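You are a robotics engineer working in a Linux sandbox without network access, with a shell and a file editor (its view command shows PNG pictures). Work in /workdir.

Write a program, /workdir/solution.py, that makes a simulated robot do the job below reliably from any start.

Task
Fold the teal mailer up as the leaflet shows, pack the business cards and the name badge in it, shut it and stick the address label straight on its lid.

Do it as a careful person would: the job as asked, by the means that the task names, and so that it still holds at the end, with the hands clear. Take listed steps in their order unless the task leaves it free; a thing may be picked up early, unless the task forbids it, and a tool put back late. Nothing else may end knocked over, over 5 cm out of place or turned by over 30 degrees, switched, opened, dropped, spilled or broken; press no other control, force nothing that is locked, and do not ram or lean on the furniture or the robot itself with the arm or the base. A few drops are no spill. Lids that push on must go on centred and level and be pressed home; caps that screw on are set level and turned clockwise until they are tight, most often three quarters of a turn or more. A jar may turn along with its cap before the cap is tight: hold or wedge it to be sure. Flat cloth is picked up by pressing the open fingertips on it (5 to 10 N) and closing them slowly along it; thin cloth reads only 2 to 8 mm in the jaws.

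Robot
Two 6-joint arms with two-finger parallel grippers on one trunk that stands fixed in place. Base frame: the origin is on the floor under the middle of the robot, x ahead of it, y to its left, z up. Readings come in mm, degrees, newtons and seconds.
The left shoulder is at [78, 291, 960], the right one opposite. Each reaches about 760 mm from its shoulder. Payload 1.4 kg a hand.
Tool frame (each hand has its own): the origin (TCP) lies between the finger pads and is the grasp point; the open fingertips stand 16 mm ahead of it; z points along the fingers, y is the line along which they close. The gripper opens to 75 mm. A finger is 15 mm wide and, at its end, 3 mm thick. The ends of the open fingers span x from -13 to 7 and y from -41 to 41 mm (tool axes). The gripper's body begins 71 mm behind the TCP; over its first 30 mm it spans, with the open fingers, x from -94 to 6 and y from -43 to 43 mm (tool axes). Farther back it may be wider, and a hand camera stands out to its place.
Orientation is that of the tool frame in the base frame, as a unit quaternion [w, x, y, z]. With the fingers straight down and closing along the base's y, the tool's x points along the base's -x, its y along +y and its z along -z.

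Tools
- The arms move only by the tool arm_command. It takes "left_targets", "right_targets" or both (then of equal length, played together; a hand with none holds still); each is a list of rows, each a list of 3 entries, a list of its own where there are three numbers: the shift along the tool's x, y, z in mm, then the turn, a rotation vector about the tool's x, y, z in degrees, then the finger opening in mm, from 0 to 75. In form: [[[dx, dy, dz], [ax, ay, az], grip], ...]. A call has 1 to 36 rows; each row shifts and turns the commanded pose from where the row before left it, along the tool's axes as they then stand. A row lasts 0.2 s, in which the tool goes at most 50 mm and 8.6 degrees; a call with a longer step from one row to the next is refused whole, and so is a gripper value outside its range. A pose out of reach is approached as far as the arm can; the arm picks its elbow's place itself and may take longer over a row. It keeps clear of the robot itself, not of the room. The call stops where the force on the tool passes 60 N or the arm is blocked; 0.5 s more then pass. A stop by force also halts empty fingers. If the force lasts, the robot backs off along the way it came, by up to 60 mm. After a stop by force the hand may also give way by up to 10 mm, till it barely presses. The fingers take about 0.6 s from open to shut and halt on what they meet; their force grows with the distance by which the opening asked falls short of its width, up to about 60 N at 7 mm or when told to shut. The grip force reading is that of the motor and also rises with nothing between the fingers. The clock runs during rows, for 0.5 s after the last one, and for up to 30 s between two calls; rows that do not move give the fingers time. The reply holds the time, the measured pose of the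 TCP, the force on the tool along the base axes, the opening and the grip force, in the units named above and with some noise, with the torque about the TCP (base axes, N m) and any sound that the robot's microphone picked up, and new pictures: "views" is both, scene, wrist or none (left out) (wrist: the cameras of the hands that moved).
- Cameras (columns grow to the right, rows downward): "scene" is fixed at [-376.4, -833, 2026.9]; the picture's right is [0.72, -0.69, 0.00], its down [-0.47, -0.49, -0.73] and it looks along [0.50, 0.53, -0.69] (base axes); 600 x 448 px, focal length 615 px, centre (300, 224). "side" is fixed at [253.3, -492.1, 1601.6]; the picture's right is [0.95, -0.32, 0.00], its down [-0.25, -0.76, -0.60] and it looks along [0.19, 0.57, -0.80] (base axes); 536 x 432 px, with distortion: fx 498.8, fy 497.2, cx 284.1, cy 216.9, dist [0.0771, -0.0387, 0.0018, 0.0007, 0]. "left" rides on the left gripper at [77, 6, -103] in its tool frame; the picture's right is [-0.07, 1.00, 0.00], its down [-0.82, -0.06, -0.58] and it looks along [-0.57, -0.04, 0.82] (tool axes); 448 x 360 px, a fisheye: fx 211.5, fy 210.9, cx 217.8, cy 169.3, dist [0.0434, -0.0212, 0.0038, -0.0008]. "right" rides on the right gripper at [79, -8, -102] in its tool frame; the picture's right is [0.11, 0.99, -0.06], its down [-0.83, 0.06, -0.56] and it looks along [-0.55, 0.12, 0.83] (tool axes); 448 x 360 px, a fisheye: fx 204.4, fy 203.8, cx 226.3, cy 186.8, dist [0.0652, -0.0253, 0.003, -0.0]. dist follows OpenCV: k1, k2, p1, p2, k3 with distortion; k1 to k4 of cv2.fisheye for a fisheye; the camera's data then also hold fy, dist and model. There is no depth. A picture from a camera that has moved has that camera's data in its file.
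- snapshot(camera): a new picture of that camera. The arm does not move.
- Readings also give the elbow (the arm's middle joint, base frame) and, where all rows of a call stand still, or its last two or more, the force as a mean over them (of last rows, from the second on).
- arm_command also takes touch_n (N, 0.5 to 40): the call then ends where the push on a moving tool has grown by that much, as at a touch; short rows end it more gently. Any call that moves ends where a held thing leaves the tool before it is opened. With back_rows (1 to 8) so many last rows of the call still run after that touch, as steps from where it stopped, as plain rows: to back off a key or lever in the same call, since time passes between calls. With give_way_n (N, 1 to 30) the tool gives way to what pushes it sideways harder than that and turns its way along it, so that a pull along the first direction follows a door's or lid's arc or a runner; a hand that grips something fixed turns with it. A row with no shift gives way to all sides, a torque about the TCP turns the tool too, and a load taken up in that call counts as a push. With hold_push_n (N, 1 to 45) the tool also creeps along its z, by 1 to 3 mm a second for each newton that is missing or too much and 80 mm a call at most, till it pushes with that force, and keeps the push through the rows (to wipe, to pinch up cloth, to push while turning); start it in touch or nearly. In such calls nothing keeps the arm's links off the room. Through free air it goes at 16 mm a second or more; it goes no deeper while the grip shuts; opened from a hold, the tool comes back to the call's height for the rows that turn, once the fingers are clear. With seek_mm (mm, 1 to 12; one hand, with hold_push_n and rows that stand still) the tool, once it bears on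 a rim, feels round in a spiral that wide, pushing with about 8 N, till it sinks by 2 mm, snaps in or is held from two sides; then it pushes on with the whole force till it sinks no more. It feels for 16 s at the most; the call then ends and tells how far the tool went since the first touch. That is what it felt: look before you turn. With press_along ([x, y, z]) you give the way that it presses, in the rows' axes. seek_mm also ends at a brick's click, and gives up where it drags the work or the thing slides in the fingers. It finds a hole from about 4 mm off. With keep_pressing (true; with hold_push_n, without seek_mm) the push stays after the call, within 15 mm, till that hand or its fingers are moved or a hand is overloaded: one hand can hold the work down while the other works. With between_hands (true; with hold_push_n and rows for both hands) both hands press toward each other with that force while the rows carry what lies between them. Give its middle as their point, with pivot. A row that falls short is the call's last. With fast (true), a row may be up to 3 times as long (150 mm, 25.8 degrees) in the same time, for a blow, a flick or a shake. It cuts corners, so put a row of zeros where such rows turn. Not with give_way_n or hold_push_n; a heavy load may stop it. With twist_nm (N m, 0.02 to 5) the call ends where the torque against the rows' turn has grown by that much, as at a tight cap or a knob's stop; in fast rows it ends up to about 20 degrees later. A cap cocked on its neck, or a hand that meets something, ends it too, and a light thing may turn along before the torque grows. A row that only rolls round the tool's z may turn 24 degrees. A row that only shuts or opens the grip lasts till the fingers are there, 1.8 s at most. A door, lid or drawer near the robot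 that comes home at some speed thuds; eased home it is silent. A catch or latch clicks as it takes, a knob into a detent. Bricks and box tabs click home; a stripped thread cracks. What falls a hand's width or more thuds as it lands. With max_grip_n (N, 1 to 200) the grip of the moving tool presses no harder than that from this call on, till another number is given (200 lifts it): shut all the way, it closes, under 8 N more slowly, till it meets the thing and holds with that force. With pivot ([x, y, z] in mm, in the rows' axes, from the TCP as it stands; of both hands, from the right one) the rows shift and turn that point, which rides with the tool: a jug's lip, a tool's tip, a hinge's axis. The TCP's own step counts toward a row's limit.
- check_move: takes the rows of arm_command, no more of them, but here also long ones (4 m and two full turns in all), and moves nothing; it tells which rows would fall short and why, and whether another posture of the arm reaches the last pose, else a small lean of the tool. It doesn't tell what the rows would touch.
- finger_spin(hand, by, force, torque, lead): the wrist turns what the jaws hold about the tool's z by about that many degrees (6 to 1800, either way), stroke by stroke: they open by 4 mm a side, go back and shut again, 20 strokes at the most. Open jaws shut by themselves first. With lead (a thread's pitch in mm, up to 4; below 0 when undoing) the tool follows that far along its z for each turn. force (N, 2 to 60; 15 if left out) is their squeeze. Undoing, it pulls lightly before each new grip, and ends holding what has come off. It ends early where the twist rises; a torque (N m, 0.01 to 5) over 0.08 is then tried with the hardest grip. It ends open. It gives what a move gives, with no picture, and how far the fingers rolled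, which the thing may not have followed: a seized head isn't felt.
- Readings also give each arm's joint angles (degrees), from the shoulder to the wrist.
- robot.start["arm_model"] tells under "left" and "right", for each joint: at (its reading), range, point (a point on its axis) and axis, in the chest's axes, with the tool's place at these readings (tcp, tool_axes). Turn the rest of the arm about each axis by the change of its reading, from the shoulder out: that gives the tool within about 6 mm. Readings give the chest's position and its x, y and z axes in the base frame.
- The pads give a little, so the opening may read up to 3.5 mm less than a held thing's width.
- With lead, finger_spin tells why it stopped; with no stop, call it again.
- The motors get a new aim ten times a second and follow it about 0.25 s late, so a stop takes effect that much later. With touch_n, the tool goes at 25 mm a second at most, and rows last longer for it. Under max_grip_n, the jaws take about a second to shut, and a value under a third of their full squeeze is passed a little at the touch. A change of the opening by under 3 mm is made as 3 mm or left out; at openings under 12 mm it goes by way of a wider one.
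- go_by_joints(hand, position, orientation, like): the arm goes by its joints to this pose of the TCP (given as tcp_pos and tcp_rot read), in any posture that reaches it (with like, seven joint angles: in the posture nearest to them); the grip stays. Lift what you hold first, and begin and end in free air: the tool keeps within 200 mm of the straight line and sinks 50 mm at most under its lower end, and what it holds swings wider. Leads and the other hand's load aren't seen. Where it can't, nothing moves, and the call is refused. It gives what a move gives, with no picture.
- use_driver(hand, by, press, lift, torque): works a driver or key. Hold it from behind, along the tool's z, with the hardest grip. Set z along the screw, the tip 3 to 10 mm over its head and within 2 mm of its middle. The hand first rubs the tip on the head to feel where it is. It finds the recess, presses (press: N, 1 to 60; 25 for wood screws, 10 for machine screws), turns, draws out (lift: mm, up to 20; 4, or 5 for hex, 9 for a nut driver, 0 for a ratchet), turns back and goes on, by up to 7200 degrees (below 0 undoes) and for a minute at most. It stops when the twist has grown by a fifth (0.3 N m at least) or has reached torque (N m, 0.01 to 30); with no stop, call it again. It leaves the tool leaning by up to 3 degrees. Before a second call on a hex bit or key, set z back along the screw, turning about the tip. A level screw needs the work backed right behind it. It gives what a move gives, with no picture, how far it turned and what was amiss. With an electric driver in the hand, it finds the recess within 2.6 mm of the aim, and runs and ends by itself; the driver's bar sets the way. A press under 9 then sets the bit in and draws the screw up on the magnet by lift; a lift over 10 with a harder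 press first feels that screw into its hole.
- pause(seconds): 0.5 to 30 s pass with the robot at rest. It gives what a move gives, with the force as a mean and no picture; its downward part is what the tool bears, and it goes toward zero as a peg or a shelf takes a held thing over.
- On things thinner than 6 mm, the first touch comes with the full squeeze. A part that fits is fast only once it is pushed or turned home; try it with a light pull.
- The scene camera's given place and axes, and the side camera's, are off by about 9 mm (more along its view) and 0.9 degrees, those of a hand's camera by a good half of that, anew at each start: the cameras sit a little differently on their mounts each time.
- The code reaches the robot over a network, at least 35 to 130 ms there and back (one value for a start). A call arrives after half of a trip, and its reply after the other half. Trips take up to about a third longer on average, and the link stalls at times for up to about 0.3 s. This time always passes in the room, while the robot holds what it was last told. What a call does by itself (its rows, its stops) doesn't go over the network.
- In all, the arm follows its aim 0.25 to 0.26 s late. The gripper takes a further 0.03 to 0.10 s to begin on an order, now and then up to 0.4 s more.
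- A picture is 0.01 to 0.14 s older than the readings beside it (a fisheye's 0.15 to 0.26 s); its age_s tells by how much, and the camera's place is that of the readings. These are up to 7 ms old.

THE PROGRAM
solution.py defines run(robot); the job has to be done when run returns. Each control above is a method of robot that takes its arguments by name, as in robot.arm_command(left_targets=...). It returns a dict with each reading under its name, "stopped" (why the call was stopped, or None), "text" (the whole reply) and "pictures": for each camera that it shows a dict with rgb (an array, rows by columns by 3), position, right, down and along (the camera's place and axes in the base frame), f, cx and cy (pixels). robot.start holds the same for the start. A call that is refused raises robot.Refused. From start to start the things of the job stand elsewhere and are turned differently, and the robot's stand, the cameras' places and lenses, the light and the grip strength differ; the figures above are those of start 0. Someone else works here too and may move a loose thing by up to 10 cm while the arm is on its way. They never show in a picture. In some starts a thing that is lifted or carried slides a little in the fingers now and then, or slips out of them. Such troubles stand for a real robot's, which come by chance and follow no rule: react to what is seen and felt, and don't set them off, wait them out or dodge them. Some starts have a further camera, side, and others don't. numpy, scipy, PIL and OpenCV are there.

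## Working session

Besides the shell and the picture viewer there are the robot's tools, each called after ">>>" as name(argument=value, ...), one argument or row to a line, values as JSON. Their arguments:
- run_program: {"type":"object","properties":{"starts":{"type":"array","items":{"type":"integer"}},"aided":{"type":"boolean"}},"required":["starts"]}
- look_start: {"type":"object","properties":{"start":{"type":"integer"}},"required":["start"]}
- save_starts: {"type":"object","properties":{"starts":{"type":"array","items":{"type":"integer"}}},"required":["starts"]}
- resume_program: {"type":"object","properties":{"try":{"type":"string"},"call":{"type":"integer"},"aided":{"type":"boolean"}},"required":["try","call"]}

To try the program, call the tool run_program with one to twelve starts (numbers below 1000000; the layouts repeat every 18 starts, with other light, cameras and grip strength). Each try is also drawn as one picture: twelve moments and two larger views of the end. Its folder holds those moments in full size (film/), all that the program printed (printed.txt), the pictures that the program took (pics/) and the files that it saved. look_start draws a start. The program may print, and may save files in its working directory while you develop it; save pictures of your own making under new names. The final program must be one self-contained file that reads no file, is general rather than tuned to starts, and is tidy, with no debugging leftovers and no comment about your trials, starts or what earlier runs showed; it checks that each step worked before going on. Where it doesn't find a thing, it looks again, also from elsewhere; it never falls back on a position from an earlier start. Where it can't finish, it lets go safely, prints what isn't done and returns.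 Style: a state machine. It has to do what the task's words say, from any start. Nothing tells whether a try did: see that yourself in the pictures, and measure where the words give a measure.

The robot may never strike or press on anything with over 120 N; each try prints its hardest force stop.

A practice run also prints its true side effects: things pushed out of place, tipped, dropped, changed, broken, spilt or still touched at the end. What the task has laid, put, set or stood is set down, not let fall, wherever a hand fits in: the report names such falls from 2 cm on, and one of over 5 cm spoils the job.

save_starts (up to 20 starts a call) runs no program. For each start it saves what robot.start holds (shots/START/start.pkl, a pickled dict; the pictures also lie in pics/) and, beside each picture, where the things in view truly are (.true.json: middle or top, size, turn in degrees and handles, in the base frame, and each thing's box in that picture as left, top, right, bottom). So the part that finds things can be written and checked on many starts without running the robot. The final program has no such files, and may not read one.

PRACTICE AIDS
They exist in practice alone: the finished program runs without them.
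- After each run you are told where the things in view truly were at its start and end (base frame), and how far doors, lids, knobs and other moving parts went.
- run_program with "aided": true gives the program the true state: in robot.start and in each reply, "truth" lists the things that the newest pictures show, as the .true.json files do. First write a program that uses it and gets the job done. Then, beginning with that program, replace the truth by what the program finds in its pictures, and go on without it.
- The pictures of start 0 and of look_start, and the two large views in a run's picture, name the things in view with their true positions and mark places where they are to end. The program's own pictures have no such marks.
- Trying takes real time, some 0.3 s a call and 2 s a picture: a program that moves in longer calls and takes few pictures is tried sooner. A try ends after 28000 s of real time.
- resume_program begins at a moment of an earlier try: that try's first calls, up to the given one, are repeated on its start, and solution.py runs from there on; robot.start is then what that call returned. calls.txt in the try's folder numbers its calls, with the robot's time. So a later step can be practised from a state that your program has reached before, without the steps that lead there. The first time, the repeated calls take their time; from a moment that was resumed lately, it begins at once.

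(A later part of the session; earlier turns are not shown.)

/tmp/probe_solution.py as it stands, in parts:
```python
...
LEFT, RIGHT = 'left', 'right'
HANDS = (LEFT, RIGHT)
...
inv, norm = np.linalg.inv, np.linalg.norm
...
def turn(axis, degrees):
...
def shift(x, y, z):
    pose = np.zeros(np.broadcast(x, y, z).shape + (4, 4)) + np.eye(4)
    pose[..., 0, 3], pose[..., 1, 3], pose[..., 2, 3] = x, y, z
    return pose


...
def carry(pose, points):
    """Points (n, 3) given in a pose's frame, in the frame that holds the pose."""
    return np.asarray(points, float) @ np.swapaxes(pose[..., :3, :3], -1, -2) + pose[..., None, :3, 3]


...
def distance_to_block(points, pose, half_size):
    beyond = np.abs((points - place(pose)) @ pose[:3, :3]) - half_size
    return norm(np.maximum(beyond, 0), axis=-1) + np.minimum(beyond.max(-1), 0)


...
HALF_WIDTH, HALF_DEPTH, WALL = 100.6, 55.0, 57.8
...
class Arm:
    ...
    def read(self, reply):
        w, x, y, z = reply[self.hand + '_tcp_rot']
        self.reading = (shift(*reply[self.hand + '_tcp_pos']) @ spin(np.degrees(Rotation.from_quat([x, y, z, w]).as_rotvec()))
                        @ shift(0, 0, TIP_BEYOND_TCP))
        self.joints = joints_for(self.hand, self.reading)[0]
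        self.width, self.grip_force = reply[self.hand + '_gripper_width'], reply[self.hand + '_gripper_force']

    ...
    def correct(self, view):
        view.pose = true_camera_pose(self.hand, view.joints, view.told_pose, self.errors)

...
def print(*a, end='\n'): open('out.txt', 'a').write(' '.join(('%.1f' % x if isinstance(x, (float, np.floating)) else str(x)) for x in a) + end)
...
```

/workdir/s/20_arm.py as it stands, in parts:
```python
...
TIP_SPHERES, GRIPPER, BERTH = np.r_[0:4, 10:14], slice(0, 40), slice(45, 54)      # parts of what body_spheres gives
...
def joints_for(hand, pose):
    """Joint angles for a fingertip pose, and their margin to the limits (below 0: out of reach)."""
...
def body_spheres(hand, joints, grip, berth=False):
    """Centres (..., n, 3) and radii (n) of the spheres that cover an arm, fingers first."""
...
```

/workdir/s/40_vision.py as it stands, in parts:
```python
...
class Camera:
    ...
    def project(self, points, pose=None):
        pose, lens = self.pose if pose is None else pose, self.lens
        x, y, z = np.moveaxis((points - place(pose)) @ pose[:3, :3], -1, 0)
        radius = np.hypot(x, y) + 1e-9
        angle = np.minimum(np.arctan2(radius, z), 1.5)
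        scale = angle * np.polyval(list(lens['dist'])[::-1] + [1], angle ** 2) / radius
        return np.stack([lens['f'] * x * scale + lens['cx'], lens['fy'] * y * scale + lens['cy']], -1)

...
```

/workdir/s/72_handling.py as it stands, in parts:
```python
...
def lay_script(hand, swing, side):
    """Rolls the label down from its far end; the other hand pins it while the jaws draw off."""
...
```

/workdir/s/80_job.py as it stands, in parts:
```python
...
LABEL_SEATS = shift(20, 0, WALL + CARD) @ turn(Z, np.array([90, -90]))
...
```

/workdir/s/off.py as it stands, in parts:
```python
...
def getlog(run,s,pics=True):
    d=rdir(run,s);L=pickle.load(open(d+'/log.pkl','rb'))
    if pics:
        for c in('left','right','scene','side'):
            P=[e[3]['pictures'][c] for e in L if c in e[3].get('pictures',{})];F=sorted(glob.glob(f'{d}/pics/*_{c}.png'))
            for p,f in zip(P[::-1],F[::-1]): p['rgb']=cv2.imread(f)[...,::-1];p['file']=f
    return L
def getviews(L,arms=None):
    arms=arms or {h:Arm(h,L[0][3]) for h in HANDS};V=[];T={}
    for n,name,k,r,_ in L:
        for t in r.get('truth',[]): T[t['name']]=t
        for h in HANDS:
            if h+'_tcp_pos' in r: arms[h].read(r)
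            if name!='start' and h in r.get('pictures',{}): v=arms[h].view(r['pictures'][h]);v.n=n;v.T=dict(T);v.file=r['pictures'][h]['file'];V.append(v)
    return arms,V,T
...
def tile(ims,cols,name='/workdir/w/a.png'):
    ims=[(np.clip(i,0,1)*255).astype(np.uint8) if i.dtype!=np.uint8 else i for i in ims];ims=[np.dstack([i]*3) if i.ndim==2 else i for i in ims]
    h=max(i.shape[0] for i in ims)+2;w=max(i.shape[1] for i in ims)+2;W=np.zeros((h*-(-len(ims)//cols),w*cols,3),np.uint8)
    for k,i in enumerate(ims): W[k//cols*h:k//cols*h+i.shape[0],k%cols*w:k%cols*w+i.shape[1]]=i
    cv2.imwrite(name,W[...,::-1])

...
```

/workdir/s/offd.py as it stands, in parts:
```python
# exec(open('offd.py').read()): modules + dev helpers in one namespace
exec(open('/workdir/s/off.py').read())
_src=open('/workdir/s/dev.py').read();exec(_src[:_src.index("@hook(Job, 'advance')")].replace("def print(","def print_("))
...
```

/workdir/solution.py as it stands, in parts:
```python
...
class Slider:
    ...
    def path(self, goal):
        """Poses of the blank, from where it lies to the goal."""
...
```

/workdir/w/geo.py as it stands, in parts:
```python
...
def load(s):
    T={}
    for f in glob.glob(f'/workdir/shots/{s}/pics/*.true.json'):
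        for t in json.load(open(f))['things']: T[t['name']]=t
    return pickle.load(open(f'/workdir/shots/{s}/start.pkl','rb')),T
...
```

```bash
cd /workdir/s && cat > /tmp/q.py <<'E'
import pickle,numpy as np,sys
sys.path.insert(0,'/workdir')
from solution import *
np.set_printoptions(precision=1,suppress=True,linewidth=200)
L=pickle.load(open('/workdir/runs/168_start720013/log.pkl','rb'))
for n,name,k,r,j in L[666:686]:
    if name!='arm_command': continue
    for h in ('left','right'):
        if h+'_targets' in k or h=='left':
            q=r[h+'_tcp_rot']; R=Rotation.from_quat([*q[1:],q[0]]).as_matrix()
            aim=j[h][2]
            d=Rotation.from_matrix(R@aim[:3,:3].T).as_rotvec(degrees=True)
            print(n,h[0],'*' if h+'_targets' in k else ' ',np.array(r[h+'_tcp_pos']),'aim',aim[:3,3],'drot',d,'F',np.array(r[h+'_force']),'w',r[h+'_gripper_width'],np.array(r[h+'_joint angles']))
E
python3 /tmp/q.py
```

```text
667 l * [ 428.7 -104.   883.9] aim [445.5 -97.8 877.7] drot [-1.2  0.4  0.4] F [0.6 0.  0. ] w 0.2 [ 64.9  64.9   0.   54.7  32.  158.8 -28.9]
668 l * [ 430.3 -103.1  885.4] aim [445.5 -97.8 877.7] drot [-0.8  0.1  0.5] F [-0.6  0.4 -0.1] w 0.2 [ 64.8  64.9   0.   54.7  31.7 159.1 -29.6]
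669 l   [ 429.4 -103.6  884.9] aim [445.5 -97.8 877.7] drot [-0.7  0.1  0.3] F [-0.2  0.1  0.2] w 0.2 [ 64.9  65.    0.   54.7  31.7 159.1 -29.6]
669 r * [ 480.6 -161.   886.9] aim [ 475.7 -150.1  879.9] drot [-1.4  1.2 -1.4] F [-0.8 -1.4  0.6] w 75.0 [ 2.9 53.1  0.  60.1 70.9 52.4 27.5]
671 l   [ 429.3 -103.7  884.9] aim [445.5 -97.8 877.7] drot [-0.7  0.1  0.3] F [-0.7  0.7  0. ] w 0.2 [ 64.9  65.    0.   54.7  31.7 159.1 -29.6]
671 r * [ 483.6 -161.6  958.8] aim [ 480.8 -149.9  953.1] drot [-1.4  1.7 -1.4] F [ 0.9 -0.9  0.1] w 75.0 [ 2.7 39.3  0.  66.1 79.5 61.1 99.7]
673 l * [ 430.5 -106.3  882.5] aim [ 447.3 -101.   877.7] drot [-0.8  0.2  0.4] F [ 0.1 -0.3  0.3] w 0.2 [ 64.9  64.2   0.   57.1  27.6 158.4 -32.3]
674 l * [ 431.1 -106.5  885.3] aim [ 447.3 -101.   877.7] drot [-1.  -0.   0.3] F [ 0.9 -4.9 -0.9] w 0.2 [ 64.9  63.6   0.   57.8  26.5 158.4 -32.9]
675 l * [ 420.3 -106.7  825.9] aim [ 438.3 -100.7  818.7] drot [-1.1  0.3  0.2] F [-1.   3.4  2.1] w 0.2 [ 65.5  69.5   0.   56.5  28.6 154.9 -26.6]
676 l   [ 420.6 -106.7  826.4] aim [ 438.3 -100.7  818.7] drot [-0.9  0.2  0.2] F [-0.4 -1.2  0.4] w 0.2 [ 65.5  69.5   0.   56.5  28.6 155.  -26.9]
676 r * [ 476.9 -107.4  883.5] aim [475.8 -95.3 874. ] drot [-0.7  1.1 -1.8] F [ 3.   0.3 -0.3] w 0.0 [ 15.4  36.6   0.   81.4  48.5  51.2 -59.6]
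677 l   [ 420.7 -106.7  826.4] aim [ 438.3 -100.7  818.7] drot [-0.7  0.3  0.2] F [-0.3 -0.2  0. ] w 0.2 [ 65.5  69.5   0.   56.5  28.6 155.  -26.9]
677 r * [ 480.9 -103.1  853.9] aim [480.7 -89.8 847.7] drot [-0.8  1.5 -1.8] F [ 0.5 -0.4  0.1] w 0.0 [ 15.9  38.4   0.   85.5  42.2  50.7 -66.5]
678 l   [ 420.7 -106.7  826.4] aim [ 438.3 -100.7  818.7] drot [-0.7  0.3  0.2] F [-0.5  0.8  1.9] w 0.2 [ 65.5  69.5   0.   56.5  28.6 155.  -26.9]
678 r * [ 479.5 -101.4  853.1] aim [480.7 -89.8 847.7] drot [-0.7  1.5 -1.6] F [ 0.3  0.  -0.1] w 0.0 [ 16.2  38.5   0.   85.5  42.2  50.7 -66.5]
679 l   [ 420.7 -106.7  826.4] aim [ 438.3 -100.7  818.7] drot [-0.7  0.3  0.2] F [ 0.7 -0.1  0.9] w 0.2 [ 65.5  69.5   0.   56.5  28.6 155.  -26.9]
679 r * [ 481.8 -100.   854.4] aim [480.7 -89.8 847.7] drot [-0.7  1.3 -1.6] F [-1.6 -0.7  0.3] w 0.0 [ 16.2  38.8   0.   84.9  42.3  50.7 -66.4]
680 l   [ 420.6 -106.6  826. ] aim [ 438.3 -100.7  818.7] drot [-0.7  0.4  0.1] F [ 0.3 -0.5 -0.6] w 0.2 [ 65.4  69.5   0.   56.5  28.7 154.8 -27. ]
680 r * [480.5 -98.1 823.1] aim [480.7 -89.8 813.7] drot [-0.6  0.8 -1.6] F [-0.9  0.8  6.2] w 0.0 [ 16.5  41.    0.   88.8  35.5  50.9 -66.1]
681 l * [ 353.  -122.9  856.5] aim [ 370.2 -116.9  847.7] drot [-1.1  0.1  0.2] F [ 1.6 -3.2 -1.4] w 12.2 [ 72.9  69.1   0.   48.5  53.  157.2  -9.1]
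682 l   [ 353.2 -122.7  856. ] aim [ 370.2 -116.9  847.7] drot [-1.1  0.2  0.3] F [ 0.   0.4 -0.5] w 12.2 [ 72.9  69.2   0.   48.5  53.  157.2  -9.1]
682 r * [478.5 -98.3 857.3] aim [480.7 -89.8 847.7] drot [-0.3  1.6 -1.4] F [ 2.3  0.7 -0.7] w 0.0 [ 16.5  38.1   0.   85.4  42.5  50.4 -66.2]
683 l * [ 299.9  380.4 1031.4] aim [ 300.  380. 1020.] drot [0.4 0.9 0. ] F [ 0.1  0.  -0.1] w 12.2 [-18.2   2.9   0.   89.3  83.9  90.6   0.2]
684 l   [ 299.7  380.6 1031.4] aim [ 300.  380. 1020.] drot [0.4 0.9 0. ] F [ 0.2 -0.4  0. ] w 12.2 [-18.2   2.9   0.   89.3  83.9  90.7   0.2]
684 r * [453.1 -57.4 893.5] aim [455.5 -58.8 878.5] drot [ 0.3 -0.8 -1.8] F [-0.8 -1.4 -0.2] w 74.5 [ 39.4  55.8   0.   44.3  78.5 104.1 -30.5]
```

```bash
cd /workdir/s && sed -i 's/L\[666:686\]/L[685:712]/; s/ or h==.left.:/:/' /tmp/q.py && python3 /tmp/q.py; grep -n "def press_script" -A16 7*.py; grep -n "def leaning" -A10 7*.py; sed -n 1,111p 74_worker.py
```

```text
686 r * [467.2 -99.6 861.6] aim [467.3 -89.2 852.5] drot [-1.   1.1 -2. ] F [ 1.8  0.2 -0.7] w 0.0 [ 20.8  37.2   0.   82.8  48.2  62.3 -63.7]
687 r * [467.  -98.3 862. ] aim [467.3 -89.2 852.5] drot [-0.5  1.  -1.7] F [-0.7 -0.5  0.7] w 0.0 [ 20.8  37.2   0.   82.7  48.2  61.7 -64. ]
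688 r * [468.  -97.2 862.6] aim [467.3 -89.2 852.5] drot [-0.3  1.  -2.1] F [-0.4  0.  -0.2] w 0.0 [ 20.9  37.2   0.   82.7  47.9  61.8 -63.5]
689 r * [465.8 -97.6 824. ] aim [467.3 -89.2 812.5] drot [-0.5  0.8 -2.1] F [-2.6  0.   6.5] w 0.0 [ 21.   39.7   0.   87.7  40.3  61.9 -63.5]
690 r * [465.9 -99.  864.5] aim [467.3 -89.2 852.5] drot [-0.3  1.2 -2.3] F [-0.5 -0.5 -0.2] w 0.0 [ 20.7  36.7   0.   83.   48.3  61.6 -63.5]
691 r * [490.6 -83.5 862.9] aim [490.2 -73.1 852.5] drot [-0.4  1.2 -2.1] F [-3.4 -1.7  0.1] w 0.0 [ 21.5  43.4   0.   72.1  52.2  61.8 -62.8]
692 r * [490.4 -80.7 863.2] aim [490.2 -73.1 852.5] drot [-0.5  1.1 -1.9] F [ 1.1  0.4 -0.4] w 0.0 [ 21.8  43.5   0.   71.8  52.2  61.9 -62.6]
693 r * [489.6 -81.1 825. ] aim [490.2 -73.1 812.5] drot [-0.4  0.8 -1.9] F [0.3 0.6 7.7] w 0.0 [ 21.8  45.5   0.   77.2  44.4  62.  -62.6]
694 r * [487.2 -80.8 862.1] aim [490.2 -73.1 852.5] drot [-0.4  1.3 -1.8] F [1.1 0.7 0.5] w 0.0 [ 21.9  43.1   0.   72.8  51.8  61.8 -62.6]
695 r * [ 489.9 -116.2  861.2] aim [ 490.4 -105.1  852.5] drot [-0.9  1.1 -1.9] F [ 2.3  0.1 -0.5] w 0.0 [ 17.8  41.5   0.   75.5  52.9  61.6 -67.2]
696 r * [ 488.8 -115.9  861.4] aim [ 490.4 -105.1  852.5] drot [-1.   1.4 -1.9] F [-0.9  0.6 -0.8] w 0.0 [ 17.9  41.5   0.   75.4  53.3  61.6 -67.2]
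697 r * [ 489.9 -114.   863.5] aim [ 490.4 -105.1  852.5] drot [-0.5  1.3 -1.8] F [-0.6 -0.7 -0.8] w 0.0 [ 17.9  41.5   0.   75.1  53.3  61.1 -67.1]
698 r * [ 488.7 -113.8  824.2] aim [ 490.4 -105.1  812.5] drot [-0.6  1.2 -1.9] F [-2.2 -1.5  7.8] w 0.0 [ 18.   43.8   0.   80.2  45.6  61.3 -66.9]
699 r * [ 489.  -113.9  861. ] aim [ 490.4 -105.1  852.5] drot [-0.3  1.5 -2. ] F [-2.1 -1.  -0.1] w 0.0 [ 17.9  41.5   0.   75.7  52.6  60.9 -66.9]
700 r * [ 434.6 -114.9  862.7] aim [ 434.4 -105.4  852.5] drot [-0.1  1.2 -1.7] F [ 1.  -0.3 -0.6] w 0.0 [ 20.1  29.5   0.   95.   44.   61.3 -64.7]
701 r * [ 433.8 -115.   862. ] aim [ 434.4 -105.4  852.5] drot [-0.7  1.4 -2.2] F [-0.3 -0.3  1.2] w 0.0 [ 20.4  29.6   0.   95.   44.   61.9 -64. ]
702 r * [ 435.  -112.9  862.5] aim [ 434.4 -105.4  852.5] drot [-0.5  0.6 -2.2] F [-1.4 -0.5 -0.7] w 0.0 [ 20.6  29.2   0.   95.4  43.   62.  -63.8]
703 r * [ 432.3 -114.4  822.7] aim [ 434.4 -105.4  812.5] drot [-1.2  1.2 -2. ] F [-0.7  0.   5.9] w 0.0 [ 20.7  32.9   0.   99.3  36.3  62.4 -63.9]
704 r * [ 434.3 -114.3  863.6] aim [ 434.4 -105.4  852.5] drot [-0.9  1.1 -2.1] F [-0.4  0.2 -0.8] w 0.0 [ 20.5  29.3   0.   94.9  44.   62.1 -64. ]
705 r * [435.9 -83.7 863.2] aim [434.2 -73.4 852.5] drot [-0.5  0.8 -1.9] F [-0.4  0.   1. ] w 0.0 [ 24.3  31.5   0.   91.8  42.8  62.7 -60. ]
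706 r * [434.4 -80.8 863.3] aim [434.2 -73.4 852.5] drot [-0.5  1.  -1.9] F [-1.  -0.4 -0.5] w 0.0 [ 24.7  31.5   0.   91.8  42.7  62.7 -59.5]
707 r * [433.  -81.  823.2] aim [434.2 -73.4 812.5] drot [-0.7  0.9 -2.3] F [ 2.  -0.1  7.3] w 0.0 [ 24.9  34.6   0.   96.6  34.6  63.  -59. ]
708 r * [433.  -82.7 865. ] aim [434.2 -73.4 852.5] drot [-0.7  1.1 -2.3] F [ 0.6  0.2 -0.7] w 0.0 [ 24.6  31.    0.   92.2  42.8  63.  -59.1]
709 r * [442.8 -59.1 911.3] aim [445.6 -59.2 896.1] drot [ 0.2 -1.1 -1.9] F [ 2.1  1.9 -0.2] w 75.0 [ 41.1  51.3   0.   49.3  77.9 106.2 -33.6]
711 r * [ 472.7 -113.8  871.9] aim [ 472.4 -106.1  861.9] drot [-1.   0.6 -1.7] F [3.1 1.7 0.9] w 75.0 [16.1 46.3  0.  66.4 59.3 66.3 -3.3]
70_moves.py:304:def press_script(hand, spots, push):
70_moves.py-305-    """A fingertip presses on the shut lid at each of these spots (x, y)."""
70_moves.py-306-    steps = []
70_moves.py-307-    for x, y in spots:
70_moves.py-308-        high, on = (leaning(hand, x, y, WALL + 2 + above, 0.6) for above in (40, 0))
70_moves.py-309-        steps += [Step(hand, [Way(high), Way(on), Way(on, force=down(push))], True), Step(hand, [Way(on), Way(high, speed=20)])]
70_moves.py-310-    return steps
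70_moves.py-311-
70_moves.py-312-
70_moves.py:23:def leaning(hand, x, y, z, lean):
70_moves.py-24-    """A pose with the jaws closing along y and the hand leaning out to its own side."""
70_moves.py-25-    return tip(x, y, z, (-SIDE[hand] * lean, 0, -1), (SIDE[hand], 0, 0))
70_moves.py-26-
70_moves.py-27-
70_moves.py-28-def hold_down(hand, x, y, opening, force, tilt=0.0):
70_moves.py-29-    """Steps that press the card to the bench, and that leave it; with a tilt the hand leans to the front."""
70_moves.py-30-    high, low, on = (shift(SIDE[hand] * x, y, z) @ turn(X, tilt) @ leaning(hand, 0, 0, 0, 0.8) for z in (70, 9, 1))
70_moves.py-31-    return ([Step(hand, [Way(high, opening), Way(low, opening, speed=20), Way(on, opening), Way(on, opening, force)], True)],
70_moves.py-32-            [Step(hand, [Way(on, opening), Way(high, opening, speed=20)])])
70_moves.py-33-
# ------------------------------------------------------------------------------ playing scripts

LEANS = np.array([0, -6, 6, -12, 12, -18, 18, -24, 24.0])      # about the line on which the jaws close
SLIGHT_LEANS, NO_LEAN = LEANS[:3], LEANS[:1]


def key_ways(script, hand):
    """Poses and openings that stand for all of a hand's waypoints."""
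    ways = [way for step in script if step.hand == hand for way in step.ways]
    marks = np.array([(way.pose[:3] * [70, 70, 70, 1]).ravel() for way in ways])
    chosen = [0]
    while (gaps := norm(marks[:, None] - marks[chosen], axis=-1).min(1)).max() > 22:
        chosen.append(gaps.argmax())
    return np.array([ways[k].pose for k in chosen]), np.array([ways[k].grip for k in chosen])


def crossing(script, frames):
    """For each frame, the strain of a gripper coming close to the other arm in a script, or of a push leading it into the trunk."""
    latest, gaps, from_trunk = {}, np.inf, np.inf
    for step in script:
        for way in (step.ways[0], step.ways[len(step.ways) // 2], step.ways[-1]):
            joints = pushing_joints(step.hand, joints_for(step.hand, frames @ way.pose)[0], frames[..., :3, :3] @ way.force)
            centres, radii = body_spheres(step.hand, joints, way.grip, True)
            latest[step.hand] = [(centres[..., part, :], radii[part]) for part in (GRIPPER, BERTH)]
            for (gripper, _), (_, berth) in itertools.permutations(latest.values(), 2):
                gaps = np.minimum(gaps, sphere_gap(gripper, berth))
            for block in TRUNK_BLOCKS if norm(way.force) > 0 else ():
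                from_trunk = np.minimum(from_trunk, (distance_to_block(centres, *block) - radii)[..., GRIPPER].min(-1))
    return 2 * np.clip(10 - gaps, 0, 10) + 3 * np.clip(14 - from_trunk, 0, 10)


class Worker:
    """Judges where a script can be played, and plays it."""

    def __init__(self, hands):
        self.hands, self.bench = hands, hands.bench
        self.stations = []              # where the fingertips stood after each step of the last script

    def strains(self, hand, poses, grips, ignoring, frames=None, blocks=()):
        """For each pose: 0 if it is well in reach and clear of everything, else the more the worse."""
        joints, margin = joints_for(hand, poses)
        centres, radii = body_spheres(hand, joints, grips)
        gaps = (self.bench.distance(centres, ignoring) - radii).min(-1)
        above = np.delete(self.bench.above_top(centres) - radii, TIP_SPHERES, -1).min(-1)
        for block in blocks:
            hand_gaps = distance_to_block(carry(inv(frames), centres), *block) - radii
            gaps = np.minimum(gaps, 7 + np.delete(hand_gaps, TIP_SPHERES, -1).min(-1) / 3)
        return 4 * np.maximum(6 - margin, 0) + 3 * np.maximum(12 - gaps, 0) + 3 * np.maximum(2 - above, 0)

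    def judge(self, script, frames, ignoring, leans=NO_LEAN, blocks=()):
        """For each frame, the strain of a script played there, and each hand's best lean."""
        total, best, frames = 0, {}, frames[..., None, :, :]
        for hand in {step.hand for step in script}:
            poses, grips = key_ways(script, hand)
            strains = np.array([self.strains(hand, frames @ poses @ turn(Y, lean), grips, ignoring, frames, blocks).max(-1)
                                + 0.6 * abs(lean) for lean in leans])
            total, best[hand] = total + strains.min(0), leans[strains.argmin(0)]
        return total, best

    def judge_at_mailer(self, script, sites, leans=LEANS):
        """Judges a script in the mailer's frame; a lid that it leaves standing is in the wrists' way."""
        bent = [PANEL[name] for step in script for name in step.folds]
        standing = MOVED_BY[:, PANEL['lid']] & ~MOVED_BY[:, bent].any(1)
        blocks = list(itertools.compress(self.bench.mailer.moved(np.eye(4)).blocks(), standing))
        strains, best = self.judge(script, sites, self.bench.movable, leans, blocks)
        return strains + crossing(script, sites), best

    def sweeps(self, script, frame, leans):
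        """For each hand, the spheres (x, y, z, radius) that cover its arm's way through a script."""
        spheres = {}
        for hand, lean in leans.items():
            poses, grips = key_ways(script, hand)
            centres, radii = body_spheres(hand, joints_for(hand, frame @ poses @ turn(Y, lean))[0], grips)
            spheres[hand] = np.c_[centres.reshape(-1, 3), np.tile(radii, len(poses))]
        return spheres

    def withdraw(self, hand):
        """Lets go of the mailer, if the hand is at it, and draws the fingers out the way they point."""
        arm = self.hands[hand]
        if self.bench.clearance(*arm.spheres(arm.joints, arm.width)) > 20:
            return
        here, opening = arm.pose, min(arm.width + 22, WIDE_OPEN) if arm.width > arm.aim.grip + 0.3 else arm.width
        poses = shift(*(60 * unit(UP * np.c_[[0.3, 0.8, 2, 6]] - here[:3, 2])).T) @ here
        strains = self.strains(hand, poses, opening, (MAILER,) + ITEMS)
        self.hands.follow(hand, [Way(here, arm.aim.grip)] + [Way(here, opening)] * 3 + [Way(poses[strains.argmin()], opening)])

    def play(self, script, frame, leans=None):
        self.stations = []
        for step in script:
            lean = turn(Y, leans[step.hand] if leans else 0)
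            ways = [way._replace(pose=frame @ way.pose @ lean, force=frame[:3, :3] @ way.force) for way in step.ways]
            if step.routed:
                self.hands.go(step.hand, ways[0].pose, ways[0].grip)
                self.hands.settle(step.hand)
                ways = ways[1:]
            if step.steer:
                self.hands.steer(step.hand, ways, step.steer)
            else:
                self.hands.follow(step.hand, ways)
            if step.firm:
                self.hands.press_on(step.hand)
            if step.width and not step.width[0] < self.hands[step.hand].width < step.width[1]:
                raise Setback(f'the {step.hand} hand does not hold what it should')
            if apart(self.hands[step.hand].pose, self.hands[step.hand].aim.pose)[0] > step.lag:
                raise Setback(f'something holds the {step.hand} hand back')
            if step.rest:
                self.hands.wait(step.rest)
            self.stations.append(place(inv(frame) @ self.hands[step.hand].pose))
            self.bench.mailer = self.bench.mailer.folded(step.folds)
```

```bash
cd /workdir/s && grep -n "^class \|^def " 40_vision.py 42_things.py; sed -n 174,200p 65_eyes.py; grep -n "def look" -A12 60_motion.py; cat off.py | head -40
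```

```text
40_vision.py:7:def sample(image, pixels, outside=0):
40_vision.py:15:def disc(radius):
40_vision.py:19:def white_of(rgb):
40_vision.py:25:class Camera:
40_vision.py:45:def briefly_kept(method):
40_vision.py:50:class View(Camera):
40_vision.py:133:def peaks(scores, profiles, steps, least):
40_vision.py:142:def robust_step(gains, misses, state, spread, scale, noise):
40_vision.py:156:def fit_mailer(guess, views, pose_spread, angle_spread, camera_spread, reaches, noise=1.0):
40_vision.py:183:def seek_crease(mailer, name, expected, views, cameras):
40_vision.py:196:def seek_pose(mailer, views, random):
40_vision.py:208:def mismatch(fit, views):
40_vision.py:220:def by_size(creases):
40_vision.py:224:def refit_mailer(guess, views, unsure, movable):
40_vision.py:242:def find_mailer(guess, views, unsure, movable, random):
40_vision.py:263:def find_blank(view, height):
40_vision.py:285:def sight_blank(view, blank):
40_vision.py:292:def fingertip_pixels(views, expected):
42_things.py:36:class Thing(namedtuple('Thing', 'name pose scale on_edge', defaults=(False,))):
42_things.py:59:def patch_points(x0, x1, y0, y1):
42_things.py:63:def likeness(looks, view, poses, scale=1.0):
42_things.py:72:def fit_thing(guess, views, pose_spread=(15, 15, 1, 0.01, 0.01, 15), reaches=(7, 5, 3, 2, 2)):
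42_things.py:100:def spot_thing(name, view, height, on_edge=False):
    def watch(self, unsure=()):
        """The free hands bring the mailer's model up to date, from other places where need be; gives their views."""
        seen = self.bench.mailer
        free = sorted((hand for hand in HANDS if self.hands[hand].load is None), key=lambda hand: apart(self.hands[hand].pose, seen.pose))
        for stray in (0, 0.2, 0.4, 0.6):
            aimed_at, points = seen, seen.edges()[0][::10]
            for hand in free:
                self.aim(hand, points, self.random.normal((-0.35, -0.7 * SIDE[hand], 1), (stray, stray, 0)),
                         150 + 0.28 * norm(np.ptp(points, axis=0)) + 100 * stray)
            views = [self.hands.look(hand) for hand in free]
            error, seen = self.track(views, unsure)
            if self.bench.inset(place(seen.pose)) < 0:
                seen = self.bench.mailer
            elif error < 0.12:
                self.bench.mailer = seen
                if apart(seen.pose, aimed_at.pose)[0] < 40:
                    return views
        raise Setback('the mailer is not to be made out')

    def track(self, views, unsure):
        held = [self.hands[hand].held() for hand in HANDS if self.hands[hand].load]
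        packed = [item._replace(pose=self.bench.mailer.pose @ item.pose) for item in self.bench.packed.values()]
        for view, thing in itertools.product(views, [*self.bench.things.values(), *held, *packed]):
            view.overlook(thing)
        return find_mailer(self.bench.mailer, views, set(unsure) - self.fixed, set(PANEL) - self.fixed, self.random)


125:def lookout(hand, x, y, height):
126-    out = np.array([x - SHOULDER[hand][X], y - SHOULDER[hand][Y], 0])
127-    return shift(x, y, height) @ facing(-UP + unit(out) * (norm(out) - 220) / 400, -out)
128-
129-
130-class Hands:
131-    """Both arms, moved in true fingertip poses and kept clear of what the bench model holds."""
132-
133-    def __init__(self, robot, bench):
134-        self.robot, self.bench = robot, bench
135-        self.arms = {hand: Arm(hand, robot.start) for hand in HANDS}
136-        self.random = np.random.default_rng(0)
137-        self.clicks = 0
--
149:    def look(self, hand):
150-        return self[hand].view(self.take(self.robot.snapshot(camera=hand))['pictures'][hand])
151-
152-    def wait(self, seconds):
153-        self.take(self.robot.pause(seconds=seconds))
154-
155-    def play(self, steps):
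156-        """Sends row-sized steps in one call; tells how many of them were done."""
157-        sent = {hand: [self[hand].command] for hand in steps}
158-        commands = {hand: self[hand].commands(ways) for hand, ways in steps.items()}
159-        rows, origins = {hand: [] for hand in steps}, []
160-        done = 0
161-        while done < len(next(iter(steps.values()))) and len(origins) < CALL_ROWS:
# offline helpers: exec the modules, load a run's log as views
import glob,pickle,sys,os,time
exec(''.join(open(f).read() for f in sorted(glob.glob('/workdir/s/[0-9]*.py'))))
np.set_printoptions(precision=2,suppress=True,linewidth=200)
def rdir(run,s): return glob.glob(f'/workdir/runs/{run:03d}_start{s}')[0]
def starts(run): return sorted(int(d.split('start')[1]) for d in glob.glob(f'/workdir/runs/{run:03d}_start*'))
def getlog(run,s,pics=True):
    d=rdir(run,s);L=pickle.load(open(d+'/log.pkl','rb'))
    if pics:
        for c in('left','right','scene','side'):
            P=[e[3]['pictures'][c] for e in L if c in e[3].get('pictures',{})];F=sorted(glob.glob(f'{d}/pics/*_{c}.png'))
            for p,f in zip(P[::-1],F[::-1]): p['rgb']=cv2.imread(f)[...,::-1];p['file']=f
    return L
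def getviews(L,arms=None):
    arms=arms or {h:Arm(h,L[0][3]) for h in HANDS};V=[];T={}
    for n,name,k,r,_ in L:
        for t in r.get('truth',[]): T[t['name']]=t
        for h in HANDS:
            if h+'_tcp_pos' in r: arms[h].read(r)
            if name!='start' and h in r.get('pictures',{}): v=arms[h].view(r['pictures'][h]);v.n=n;v.T=dict(T);v.file=r['pictures'][h]['file'];V.append(v)
    return arms,V,T
CEN={'teal mailer':(0,0),'lid':(0,166.7),'tuck flap':(0,246.5),'back wall':(0,83.9),'front wall':(0,-83.9)}
for sd,sg in SIDE.items():
    for n,(x,y) in {'lid wing':(114.2,168.2),'back ear':(122.6,82.4),'front ear':(122.6,-82.4),'outer wall':(129.8,0),'wall top':(161.2,0),'inner wall':(192,0)}.items(): CEN[sd+' '+n]=(sg*x,y)
def flatpose(T):
    A,B=map(np.array,zip(*[(CEN[n],t['centre']) for t in T.values() for n in [t['name'].replace('teal mailer ','')] if n in CEN]))
    R=turn(Z,np.degrees(np.angle((((B-B.mean(0))[:,:2]@[1,1j])*((A-A.mean(0))@[1,1j]).conj()).sum())))
    return shift(*B.mean(0))@R@shift(*-A.mean(0),0)
def tile(ims,cols,name='/workdir/w/a.png'):
    ims=[(np.clip(i,0,1)*255).astype(np.uint8) if i.dtype!=np.uint8 else i for i in ims];ims=[np.dstack([i]*3) if i.ndim==2 else i for i in ims]
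    h=max(i.shape[0] for i in ims)+2;w=max(i.shape[1] for i in ims)+2;W=np.zeros((h*-(-len(ims)//cols),w*cols,3),np.uint8)
    for k,i in enumerate(ims): W[k//cols*h:k//cols*h+i.shape[0],k%cols*w:k%cols*w+i.shape[1]]=i
    cv2.imwrite(name,W[...,::-1])

def calviews(run,s):
    L=getlog(run,s);arms,V,T=getviews(L);er,blank=pickle.load(open(f'/tmp/cal{s}.pkl','rb'))
    for h,e in zip(HANDS,er): arms[h].errors=e
    for v in V: arms[v.hand].correct(v)
    return arms,V,T,blank,blank@inv(flatpose(T))
def runviews(run,s):
```

```bash
cd /workdir/s && sed -n 40,60p off.py; sed -n 25,44p 40_vision.py; cat > /tmp/q2.py <<'E'
exec(open('/workdir/s/off.py').read())
L=getlog(168,720013)
arms,V,T=getviews(L)
for h in HANDS: arms[h].errors=L[-1][4][h][4]
ims=[]
for v in V:
    if v.n>=657:
        arms[v.hand].correct(v)
        xs,ys=np.meshgrid(np.arange(560,370,-0.5),np.arange(60,-200,-0.5),indexing='ij')
        P=np.dstack([xs,ys,np.full(xs.shape,812.5)])
        px=v.project(P) if hasattr(v,'project') else None
        px=px[0] if isinstance(px,tuple) else px
        rgb=cv2.imread(v.file)[...,::-1]
        im=cv2.remap(np.ascontiguousarray(rgb),px[...,0].astype(np.float32),px[...,1].astype(np.float32),cv2.INTER_CUBIC)
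        im=np.clip(im*1.5,0,255).astype(np.uint8)
        im[::40,::3]=255; im[::3,::40]=255
        cv2.putText(im,str(v.n),(4,20),0,0.7,(255,255,0),2)
        if v.n in (672,685,710,713): ims.append(im)
tile(ims,2)
E
python3 /tmp/q2.py
```

```text
def runviews(run,s):
    L=getlog(run,s)
    F=sorted(glob.glob(f'/workdir/runs/*_start{s}/pics/000_left.png'));F=[f for f in F if os.path.exists(f.replace('left','right'))][0]
    arms={h:Arm(h,dict(L[0][3],pictures={h:{'rgb':cv2.imread(F.replace('left',h))[...,::-1]}})) for h in HANDS}
    arms,V,T=getviews(L,arms)
    for h in HANDS: arms[h].errors=L[-1][4][h][4]
    for v in V: arms[v.hand].correct(v)
    return L,arms,V
class Camera:
    def __init__(self, picture):
        self.lens = {key: picture[key] for key in ('f', 'fy', 'cx', 'cy', 'dist')}
        self.pose = self.told_pose = shift(*picture['position']) @ facing(picture['along'], picture['right'])

    def project(self, points, pose=None):
        pose, lens = self.pose if pose is None else pose, self.lens
        x, y, z = np.moveaxis((points - place(pose)) @ pose[:3, :3], -1, 0)
        radius = np.hypot(x, y) + 1e-9
        angle = np.minimum(np.arctan2(radius, z), 1.5)
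        scale = angle * np.polyval(list(lens['dist'])[::-1] + [1], angle ** 2) / radius
        return np.stack([lens['f'] * x * scale + lens['cx'], lens['fy'] * y * scale + lens['cy']], -1)

    def share_seen(self, poses, points):
        """For each pose of the camera, the share of the points that show in front of the fingers."""
        pixels = self.project(carry(inv(poses), points), np.eye(4))
        offsets = pixels - [self.lens['cx'], self.lens['cy']]
        return ((norm(offsets, axis=-1) < 0.95 * self.lens['f']) & (pixels[..., 1] > 12) & (offsets[..., 1] < 25)).mean(-1)
```

View /workdir/w/a.png

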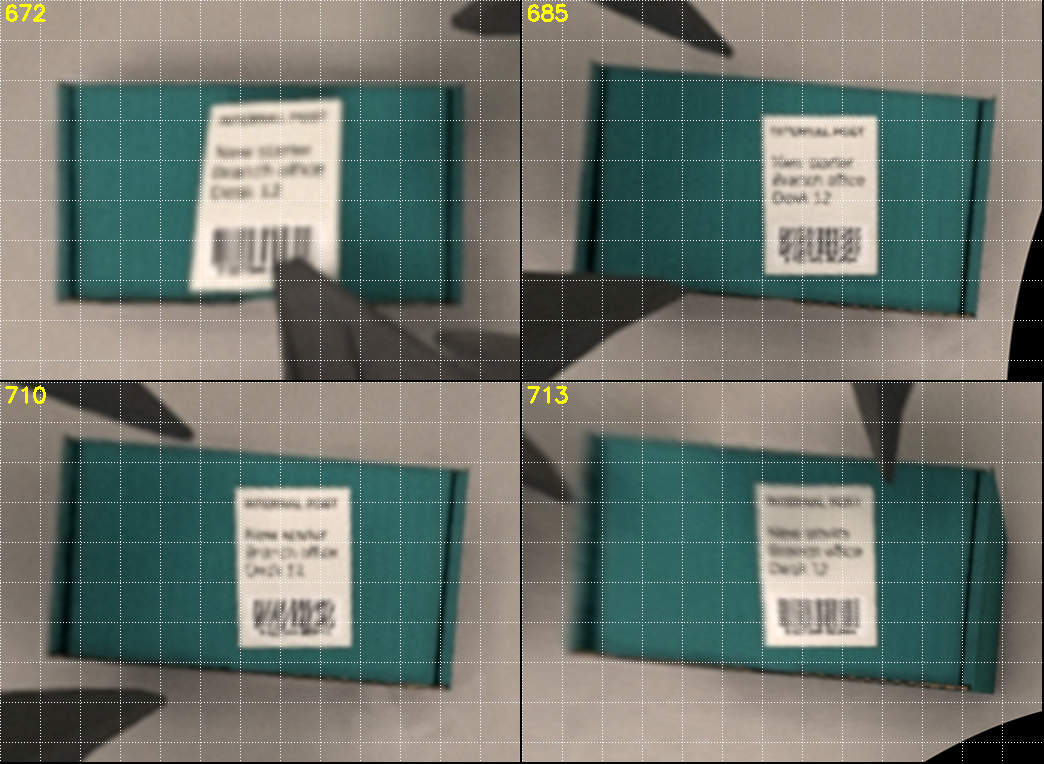

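```bash
cd /workdir/s && grep -n "def body_spheres" -B22 -A22 20_arm.py; grep -n "def on_label" -A8 72_handling.py; cat > /tmp/q3.py <<'E'
exec(open('/workdir/s/off.py').read())
box=shift(465,-70,753)@turn(Z,-90)
blk=(box@shift(0,0,29),np.array([HALF_WIDTH+8,HALF_DEPTH+1,30]))
for side in (1,-1):
  for swing in range(-45,76,15):
    sc=sum(lay_script(LEFT,swing,side),[])
    poses=np.array([box@LABEL_SEATS[0]@w.pose for s in sc for w in s.ways])
    j,m=joints_for(LEFT,poses)
    c,r=body_spheres(LEFT,j,np.zeros(len(poses)))
    g=distance_to_block(c,*blk)-r
    g[:,TIP_SPHERES]=999
    k=np.unravel_index(g.argmin(),g.shape)
    print(side,swing,'margin %.0f'%m.min(),'gap %.1f'%g.min(),k,carry(inv(poses[k[0]]),c[k][None]),r[k[1]], np.sort(g.min(0))[:4], np.argsort(g.min(0))[:4])
E
python3 /tmp/q3.py; cd /workdir/runs; for d in 15[34]_* 168_*; do echo $d $(grep "^    label" $d/out.txt 2>/dev/null| tail -1) $(grep askew $d/out.txt 2>/dev/null); done; for d in 1[3-6]*; do a=$(grep askew $d/out.txt 2>/dev/null); [ -n "$a" ] && echo $d $(grep "^    label" $d/out.txt 2>/dev/null| tail -1) $a; done | tail -70
```

```text
79-    moments = np.cross(point[..., None, :] - frames[..., :6, :3, 3], np.asarray(force)[..., None, :])
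80-    return (axes * moments).sum(-1) * [s, 1, 1, 1, s, s] / 1000
81-
82-
83-def pushing_joints(hand, joints, force):
84-    """The angles to command for an arm that stands at these angles to exert a force with its fingertips."""
85-    frames = link_frames(hand, joints)
86-    return joints + joint_torques(hand, frames, place(frames[..., 6, :, :]), force) / JOINT_STIFFNESS
87-
88-
89-def true_tip_pose(hand, joints, errors):
90-    """Where the fingertips really are when the motors read these angles."""
91-    frames = link_frames(hand, joints)
92-    load = sum(joint_torques(hand, frames, place(frames[..., link, :, :] @ shift(*at)), -9.81 * kg * UP)
93-               * (np.arange(6) <= link) for link, kg, at in MASSES)
94-    bent = joints + errors[ZEROS]
95-    bent[..., 1:5] += errors[SAG] * load[..., 1:5]
96-    bent[..., 3:5] += errors[PLAY] * np.tanh(load[..., 3:5] / 0.1)
97-    base = shift(*SHOULDER[hand] + errors[BASE]) @ spin(np.r_[errors[TILT], 0]) @ shift(*-SHOULDER[hand])
98-    return base @ tip_pose(hand, bent)
99-
100-
101:def body_spheres(hand, joints, grip, berth=False):
102-    """Centres (..., n, 3) and radii (n) of the spheres that cover an arm, fingers first."""
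103-    frames = link_frames(hand, joints)
104-    tip, half = frames[..., 6, :, :], np.asarray(grip) / 2
105-    parts = [(tip @ shift(0, half, 0), FINGER_SPHERES), (tip @ shift(0, -half, 0), FINGER_SPHERES * [1, -1, 1, 1]),
106-             (tip, HAND_SPHERES)] + [(frames[..., link, :, :], balls) for link, balls in LINK_SPHERES.items()]
107-    if berth:
108-        parts += [(frames[..., link, :, :], balls) for link, balls in BERTH_SPHERES.items()]
109-    return (np.concatenate([carry(frame, balls[:, :3]) for frame, balls in parts], -2),
110-            np.concatenate([balls[:, 3] for _, balls in parts]))
111-
112-
113-def sphere_gap(first, second):
114-    """The least gap between two sets of spheres."""
115-    (a, a_radii), (b, b_radii) = first, second
116-    squares = (a * a).sum(-1)[..., None] + (b * b).sum(-1)[..., None, :] - 2 * a @ np.swapaxes(b, -1, -2)
117-    return (np.sqrt(np.maximum(squares, 0)) - a_radii[:, None] - b_radii).min((-1, -2))
118-
119-
58:def on_label(x, z, swing, pitch, side, back=0.0):
59-    """Jaws round the label's free end; with a swing they come from aside and take a corner."""
60-    corner = -16 * np.clip(swing / 30, -1, 1)
61-    return shift(x, corner, z) @ turn(Z, swing) @ tip(-back, 0, 0, (cos(pitch), 0, -sin(pitch)), (0, side, 0))
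62-
63-
64-def peel_script(hand, swing, pitch, side):
65-    def at(x, z, back=0.0, pitch=pitch):
66-        return on_label(x, z, swing, pitch, side, back)
1 -45 margin 23 gap 7.1 (np.int64(4), np.int64(15)) [[ -4.  -6. -41.]] 10.0 [ 7.12 12.6  14.09 17.92] [15 17 14  5]
1 -30 margin 32 gap 9.0 (np.int64(4), np.int64(15)) [[ -4.  -6. -41.]] 10.0 [ 8.99 14.21 18.36 19.19] [15 14  5 17]
1 -15 margin 39 gap 10.6 (np.int64(4), np.int64(15)) [[ -4.  -6. -41.]] 10.0 [10.6  12.01 18.93 19.01] [15 14  5  4]
1 0 margin 26 gap 8.3 (np.int64(4), np.int64(14)) [[-28.  -6. -38.]] 10.0 [ 8.32 10.8  17.06 17.26] [14 15 16  4]
1 15 margin 13 gap 5.7 (np.int64(4), np.int64(14)) [[-28.  -6. -38.]] 10.0 [ 5.7   7.23  9.47 14.5 ] [14 16 15 18]
1 30 margin -95 gap 14.8 (np.int64(4), np.int64(14)) [[ 38.65  -4.06 -33.18]] 10.0 [14.85 15.51 17.5  20.16] [14 19 16 18]
1 45 margin -171 gap 22.2 (np.int64(4), np.int64(19)) [[ 48.96   4.31 -32.26]] 13.0 [22.24 31.45 33.05 34.46] [19 18 23 16]
1 60 margin -228 gap 26.7 (np.int64(4), np.int64(19)) [[79.42 27.74 14.59]] 13.0 [26.67 31.5  38.98 45.2 ] [19 23 18  9]
1 75 margin -272 gap 29.1 (np.int64(4), np.int64(23)) [[85.16 29.55 45.43]] 15.0 [29.07 30.53 37.89 45.08] [23 19 37 18]
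-1 -45 margin 23 gap -3.2 (np.int64(4), np.int64(28)) [[-43.  36. -89.]] 15.0 [-3.24 -1.25  2.1   5.31] [28 25  6  7]
-1 -30 margin 21 gap 2.1 (np.int64(4), np.int64(6)) [[-42.  12. -54.]] 14.0 [2.1  2.31 5.67 5.74] [ 6 25  4  8]
-1 -15 margin 7 gap 5.7 (np.int64(4), np.int64(4)) [[-28.   6. -38.]] 10.0 [ 5.7   7.23  9.47 14.27] [4 6 5 9]
-1 0 margin -15 gap 8.3 (np.int64(4), np.int64(4)) [[-28.   6. -38.]] 10.0 [ 8.32 10.8  17.06 17.26] [ 4  5  6 14]
-1 15 margin -54 gap 10.6 (np.int64(4), np.int64(5)) [[ -4.   6. -41.]] 10.0 [10.6  12.01 18.93 19.01] [ 5  4 15 14]
-1 30 margin -56 gap 9.0 (np.int64(4), np.int64(5)) [[ -4.   6. -41.]] 10.0 [ 8.99 14.21 18.36 19.19] [ 5  4 15  7]
-1 45 margin -94 gap 23.6 (np.int64(4), np.int64(5)) [[-59.6   -3.34 -22.47]] 10.0 [23.56 28.66 34.77 36.38] [ 5 15  7  4]
-1 60 margin -160 gap 40.9 (np.int64(4), np.int64(5)) [[-99.72 -23.59  17.67]] 10.0 [40.87 44.3  44.83 49.16] [ 5 35 15  7]
-1 75 margin -215 gap 46.8 (np.int64(4), np.int64(35)) [[-23.34 -52.9  -28.8 ]] 20.0 [46.84 56.23 60.28 60.29] [35  5  7 15]
153_start5400
153_start5402
153_start5404
153_start5406
153_start5408
153_start5410
153_start5412
153_start5414
153_start5416
154_start720001
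154_start720003
154_start720005
154_start720007
154_start720009
154_start720011
154_start720013
154_start720015
154_start720017
168_start36001 label 1.3 0 0 1 [ 1.3 1394.3] 0.0 askew 0.8 [19.1 -3.4 60.3]
168_start36004 label 3.8 0 15 1 [ 0. 1012.8] 0.0 askew -0.1 [19.5 -4.5 59.8]
168_start36010 label 35.5 0 -60 -1 [ 0. 1247.2] 10.5 askew 2.3 [14.5 -2.6 59.9]
168_start36013 label 7.5 0 -30 -1 [ 0. 1494.5] 0.0 askew 1.9 [13.6 -4. 60.4]
168_start5416 label 3.8 0 15 1 [ 0. 1053.1] 0.0 askew 1.5 [18. -0.9 60. ]
168_start720001 label 0.0 0 0 1 [ 0. 1024.9] 0.0 askew 1.1 [16.7 -2.7 59.6]
168_start720005 label 3.8 0 15 1 [ 0. 976.1] 0.0 askew 1.9 [15.8 -4.9 60.4]
168_start720013 label 3.8 0 15 1 [ 0. 995.2] 0.0 askew 5.7 [17.9 -1.7 60.9]
168_start720015 label 3.8 0 15 1 [ 0. 831.1] 0.0 askew 1.2 [14.1 -3. 60.5]
136_start216 label 27.1 0 -45 -1 [ 13.9 1288.6] 0.0 askew 2.2 [14.7 -4.2 60.5]
136_start218 label 11.0 0 15 1 [ 3.6 824.8] 1.6 askew 2.2 [13.7 -0.5 60.9]
136_start220 label 0.0 0 0 1 [ 0. 1086.5] 0.0 askew 0.4 [18.7 -2.1 60. ]
136_start222 label 3.8 0 -15 -1 [ 0. 1590.] 0.0 askew -0.5 [14.9 -5.1 59.6]
136_start224 label 3.8 0 -15 -1 [ 0. 1440.8] 0.0 askew -1.1 [16.4 -1.6 60.8]
136_start226 label 35.5 0 -60 -1 [ 0. 1280.2] 10.5 askew 2.1 [15.6 2.9 60.8]
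136_start227 label 7.5 0 -30 -1 [ 0. 1450.9] 0.0 askew 1.5 [17.2 -3.2 60.7]
136_start229 label 5.1 0 0 1 [ 0. 1106.9] 3.1 askew 1.2 [15.4 2.7 60.7]
136_start232 label 3.8 0 15 1 [ 0. 1079.5] 0.0 askew 1.2 [18. -2.6 60.6]
137_start225 askew -1.7 [19.2 -4.8 60.4]
138_start234 label 22.6 0 -45 -1 [ 9.4 1328.7] 0.0 askew 2.7 [14.2 -0.1 60.2]
138_start235 label 0.2 0 0 1 [ 0.2 1292. ] 0.0 askew 0.6 [19.9 -0.8 60.2]
138_start237 label 3.8 0 15 1 [ 0. 702.2] 0.0 askew 2.4 [20. -2. 59.6]
138_start239 label 0.0 0 0 1 [ 0. 1300.1] 0.0 askew 0.3 [16.5 -2.9 60. ]
138_start241 label 3.8 0 15 1 [ 0. 820.7] 0.0 askew 1.2 [21.4 -1.3 60.7]
138_start243 label 3.8 0 15 1 [ 0. 835.2] 0.0 askew 0.9 [19.9 -5.2 59.6]
138_start246 label 3.8 0 15 1 [ 0. 864.5] 0.0 askew 0.9 [15.1 -7.4 60.4]
138_start248 label 3.8 0 15 1 [ 0. 674.6] 0.0 askew 2.1 [18.7 -0.3 60. ]
138_start249 label 4.6 0 0 1 [ 0. 1050.7] 2.6 askew 1.1 [20.1 1.3 60.1]
138_start251 label 7.5 0 -30 -1 [ 0. 1683.7] 0.0 askew 2.7 [ 9.8 4.9 60.7]
145_start256 label 3.8 0 15 1 [ 0. 975.4] 0.0 askew 0.9 [20.3 -1.1 60.3]
145_start258 label 0.0 0 0 1 [ 0. 1314.1] 0.0 askew 0.8 [16.3 1.4 60.4]
145_start260 label 0.0 0 0 1 [ 0. 1021.3] 0.0 askew 1.0 [19.8 0.8 60.1]
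145_start261 label 7.5 0 30 1 [ 0. 626.3] 0.0 askew 2.9 [18.4 -4.4 60.3]
145_start262 label 35.5 0 -60 -1 [ 0. 1130.8] 10.5 askew 2.4 [18.8 -1.3 60.7]
145_start263 label 7.5 0 -30 -1 [ 0. 1455.9] 0.0 askew 2.0 [18.3 -8.4 60.8]
145_start265 label 3.8 0 15 1 [ 0. 975.8] 0.0 askew 2.6 [14.1 -3.8 60.4]
145_start268 label 3.8 0 15 1 [ 0. 1122.7] 0.0 askew 2.4 [14.4 -1.7 60.7]
151_start270 label 25.1 0 -45 -1 [ 11.9 1278. ] 0.0 askew 2.5 [17.4 -2.3 60.3]
151_start272 label 13.3 0 -45 -1 [ 2. 1242.4] 0.0 askew 1.9 [20.2 -2.2 59.9]
151_start274 label 0.0 0 0 1 [ 0. 1061.2] 0.0 askew 0.5 [18.1 -1.6 59.8]
151_start276 label 3.8 0 -15 -1 [ 0. 1574.] 0.0 askew 0.9 [16.9 -2. 60. ]
151_start278 label 0.0 0 0 1 [ 0. 1283.8] 0.0 askew 0.9 [16.7 -1.2 60.1]
151_start281 label 3.8 0 -15 -1 [ 0. 1469.5] 0.0 askew -0.2 [17.7 -4. 60.5]
151_start283 label 3.8 0 -15 -1 [ 0. 1550.3] 0.0 askew 0.0 [19.1 -6.5 60.6]
151_start285 label 3.8 0 15 1 [ 0. 889.1] 0.0 askew 3.2 [15.7 -4.2 60.6]
151_start287 label 11.2 0 -45 -1 [ 0. 1694.7] 0.0 askew -0.7 [13.1 -1.7 60.5]
152_start271 label 3.8 0 -15 -1 [ 0. 1547.5] 0.0 askew -0.5 [19.4 -5. 60. ]
152_start273 label 3.8 0 15 1 [ 0. 1090.3] 0.0 askew 2.7 [16.8 -0. 60.4]
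152_start275 label 0.0 0 0 1 [ 0. 935.1] 0.0 askew 0.4 [16.1 -0. 60.1]
152_start277 label 3.8 0 15 1 [ 0. 1011.7] 0.0 askew 2.1 [13.8 -3.1 60.7]
152_start279 label 7.5 0 30 1 [ 0. 641.9] 0.0 askew 0.3 [17.4 -5.7 59.7]
152_start280 label 20.4 0 -45 -1 [ 0. 1311.] 3.1 askew 2.1 [16.6 -0.5 60.6]
152_start282 label 3.8 0 15 1 [ 0. 798.8] 0.0 askew 3.8 [18.6 -0.7 60.2]
152_start284 label 3.8 0 15 1 [ 0. 645.3] 0.0 askew 1.7 [20.2 -2.5 60.1]
152_start286 label 3.8 0 15 1 [ 0. 1057.] 0.0 askew 1.3 [18.2 -0.2 60. ]
165_start720001 label 3.8 0 -15 -1 [ 0. 1512.7] 0.0 askew 1.9 [17.3 -3.9 59.7]
168_start36001 label 1.3 0 0 1 [ 1.3 1394.3] 0.0 askew 0.8 [19.1 -3.4 60.3]
168_start36004 label 3.8 0 15 1 [ 0. 1012.8] 0.0 askew -0.1 [19.5 -4.5 59.8]
168_start36010 label 35.5 0 -60 -1 [ 0. 1247.2] 10.5 askew 2.3 [14.5 -2.6 59.9]
168_start36013 label 7.5 0 -30 -1 [ 0. 1494.5] 0.0 askew 1.9 [13.6 -4. 60.4]
168_start5416 label 3.8 0 15 1 [ 0. 1053.1] 0.0 askew 1.5 [18. -0.9 60. ]
168_start720001 label 0.0 0 0 1 [ 0. 1024.9] 0.0 askew 1.1 [16.7 -2.7 59.6]
168_start720005 label 3.8 0 15 1 [ 0. 976.1] 0.0 askew 1.9 [15.8 -4.9 60.4]
168_start720013 label 3.8 0 15 1 [ 0. 995.2] 0.0 askew 5.7 [17.9 -1.7 60.9]
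168_start720015 label 3.8 0 15 1 [ 0. 831.1] 0.0 askew 1.2 [14.1 -3. 60.5]
```

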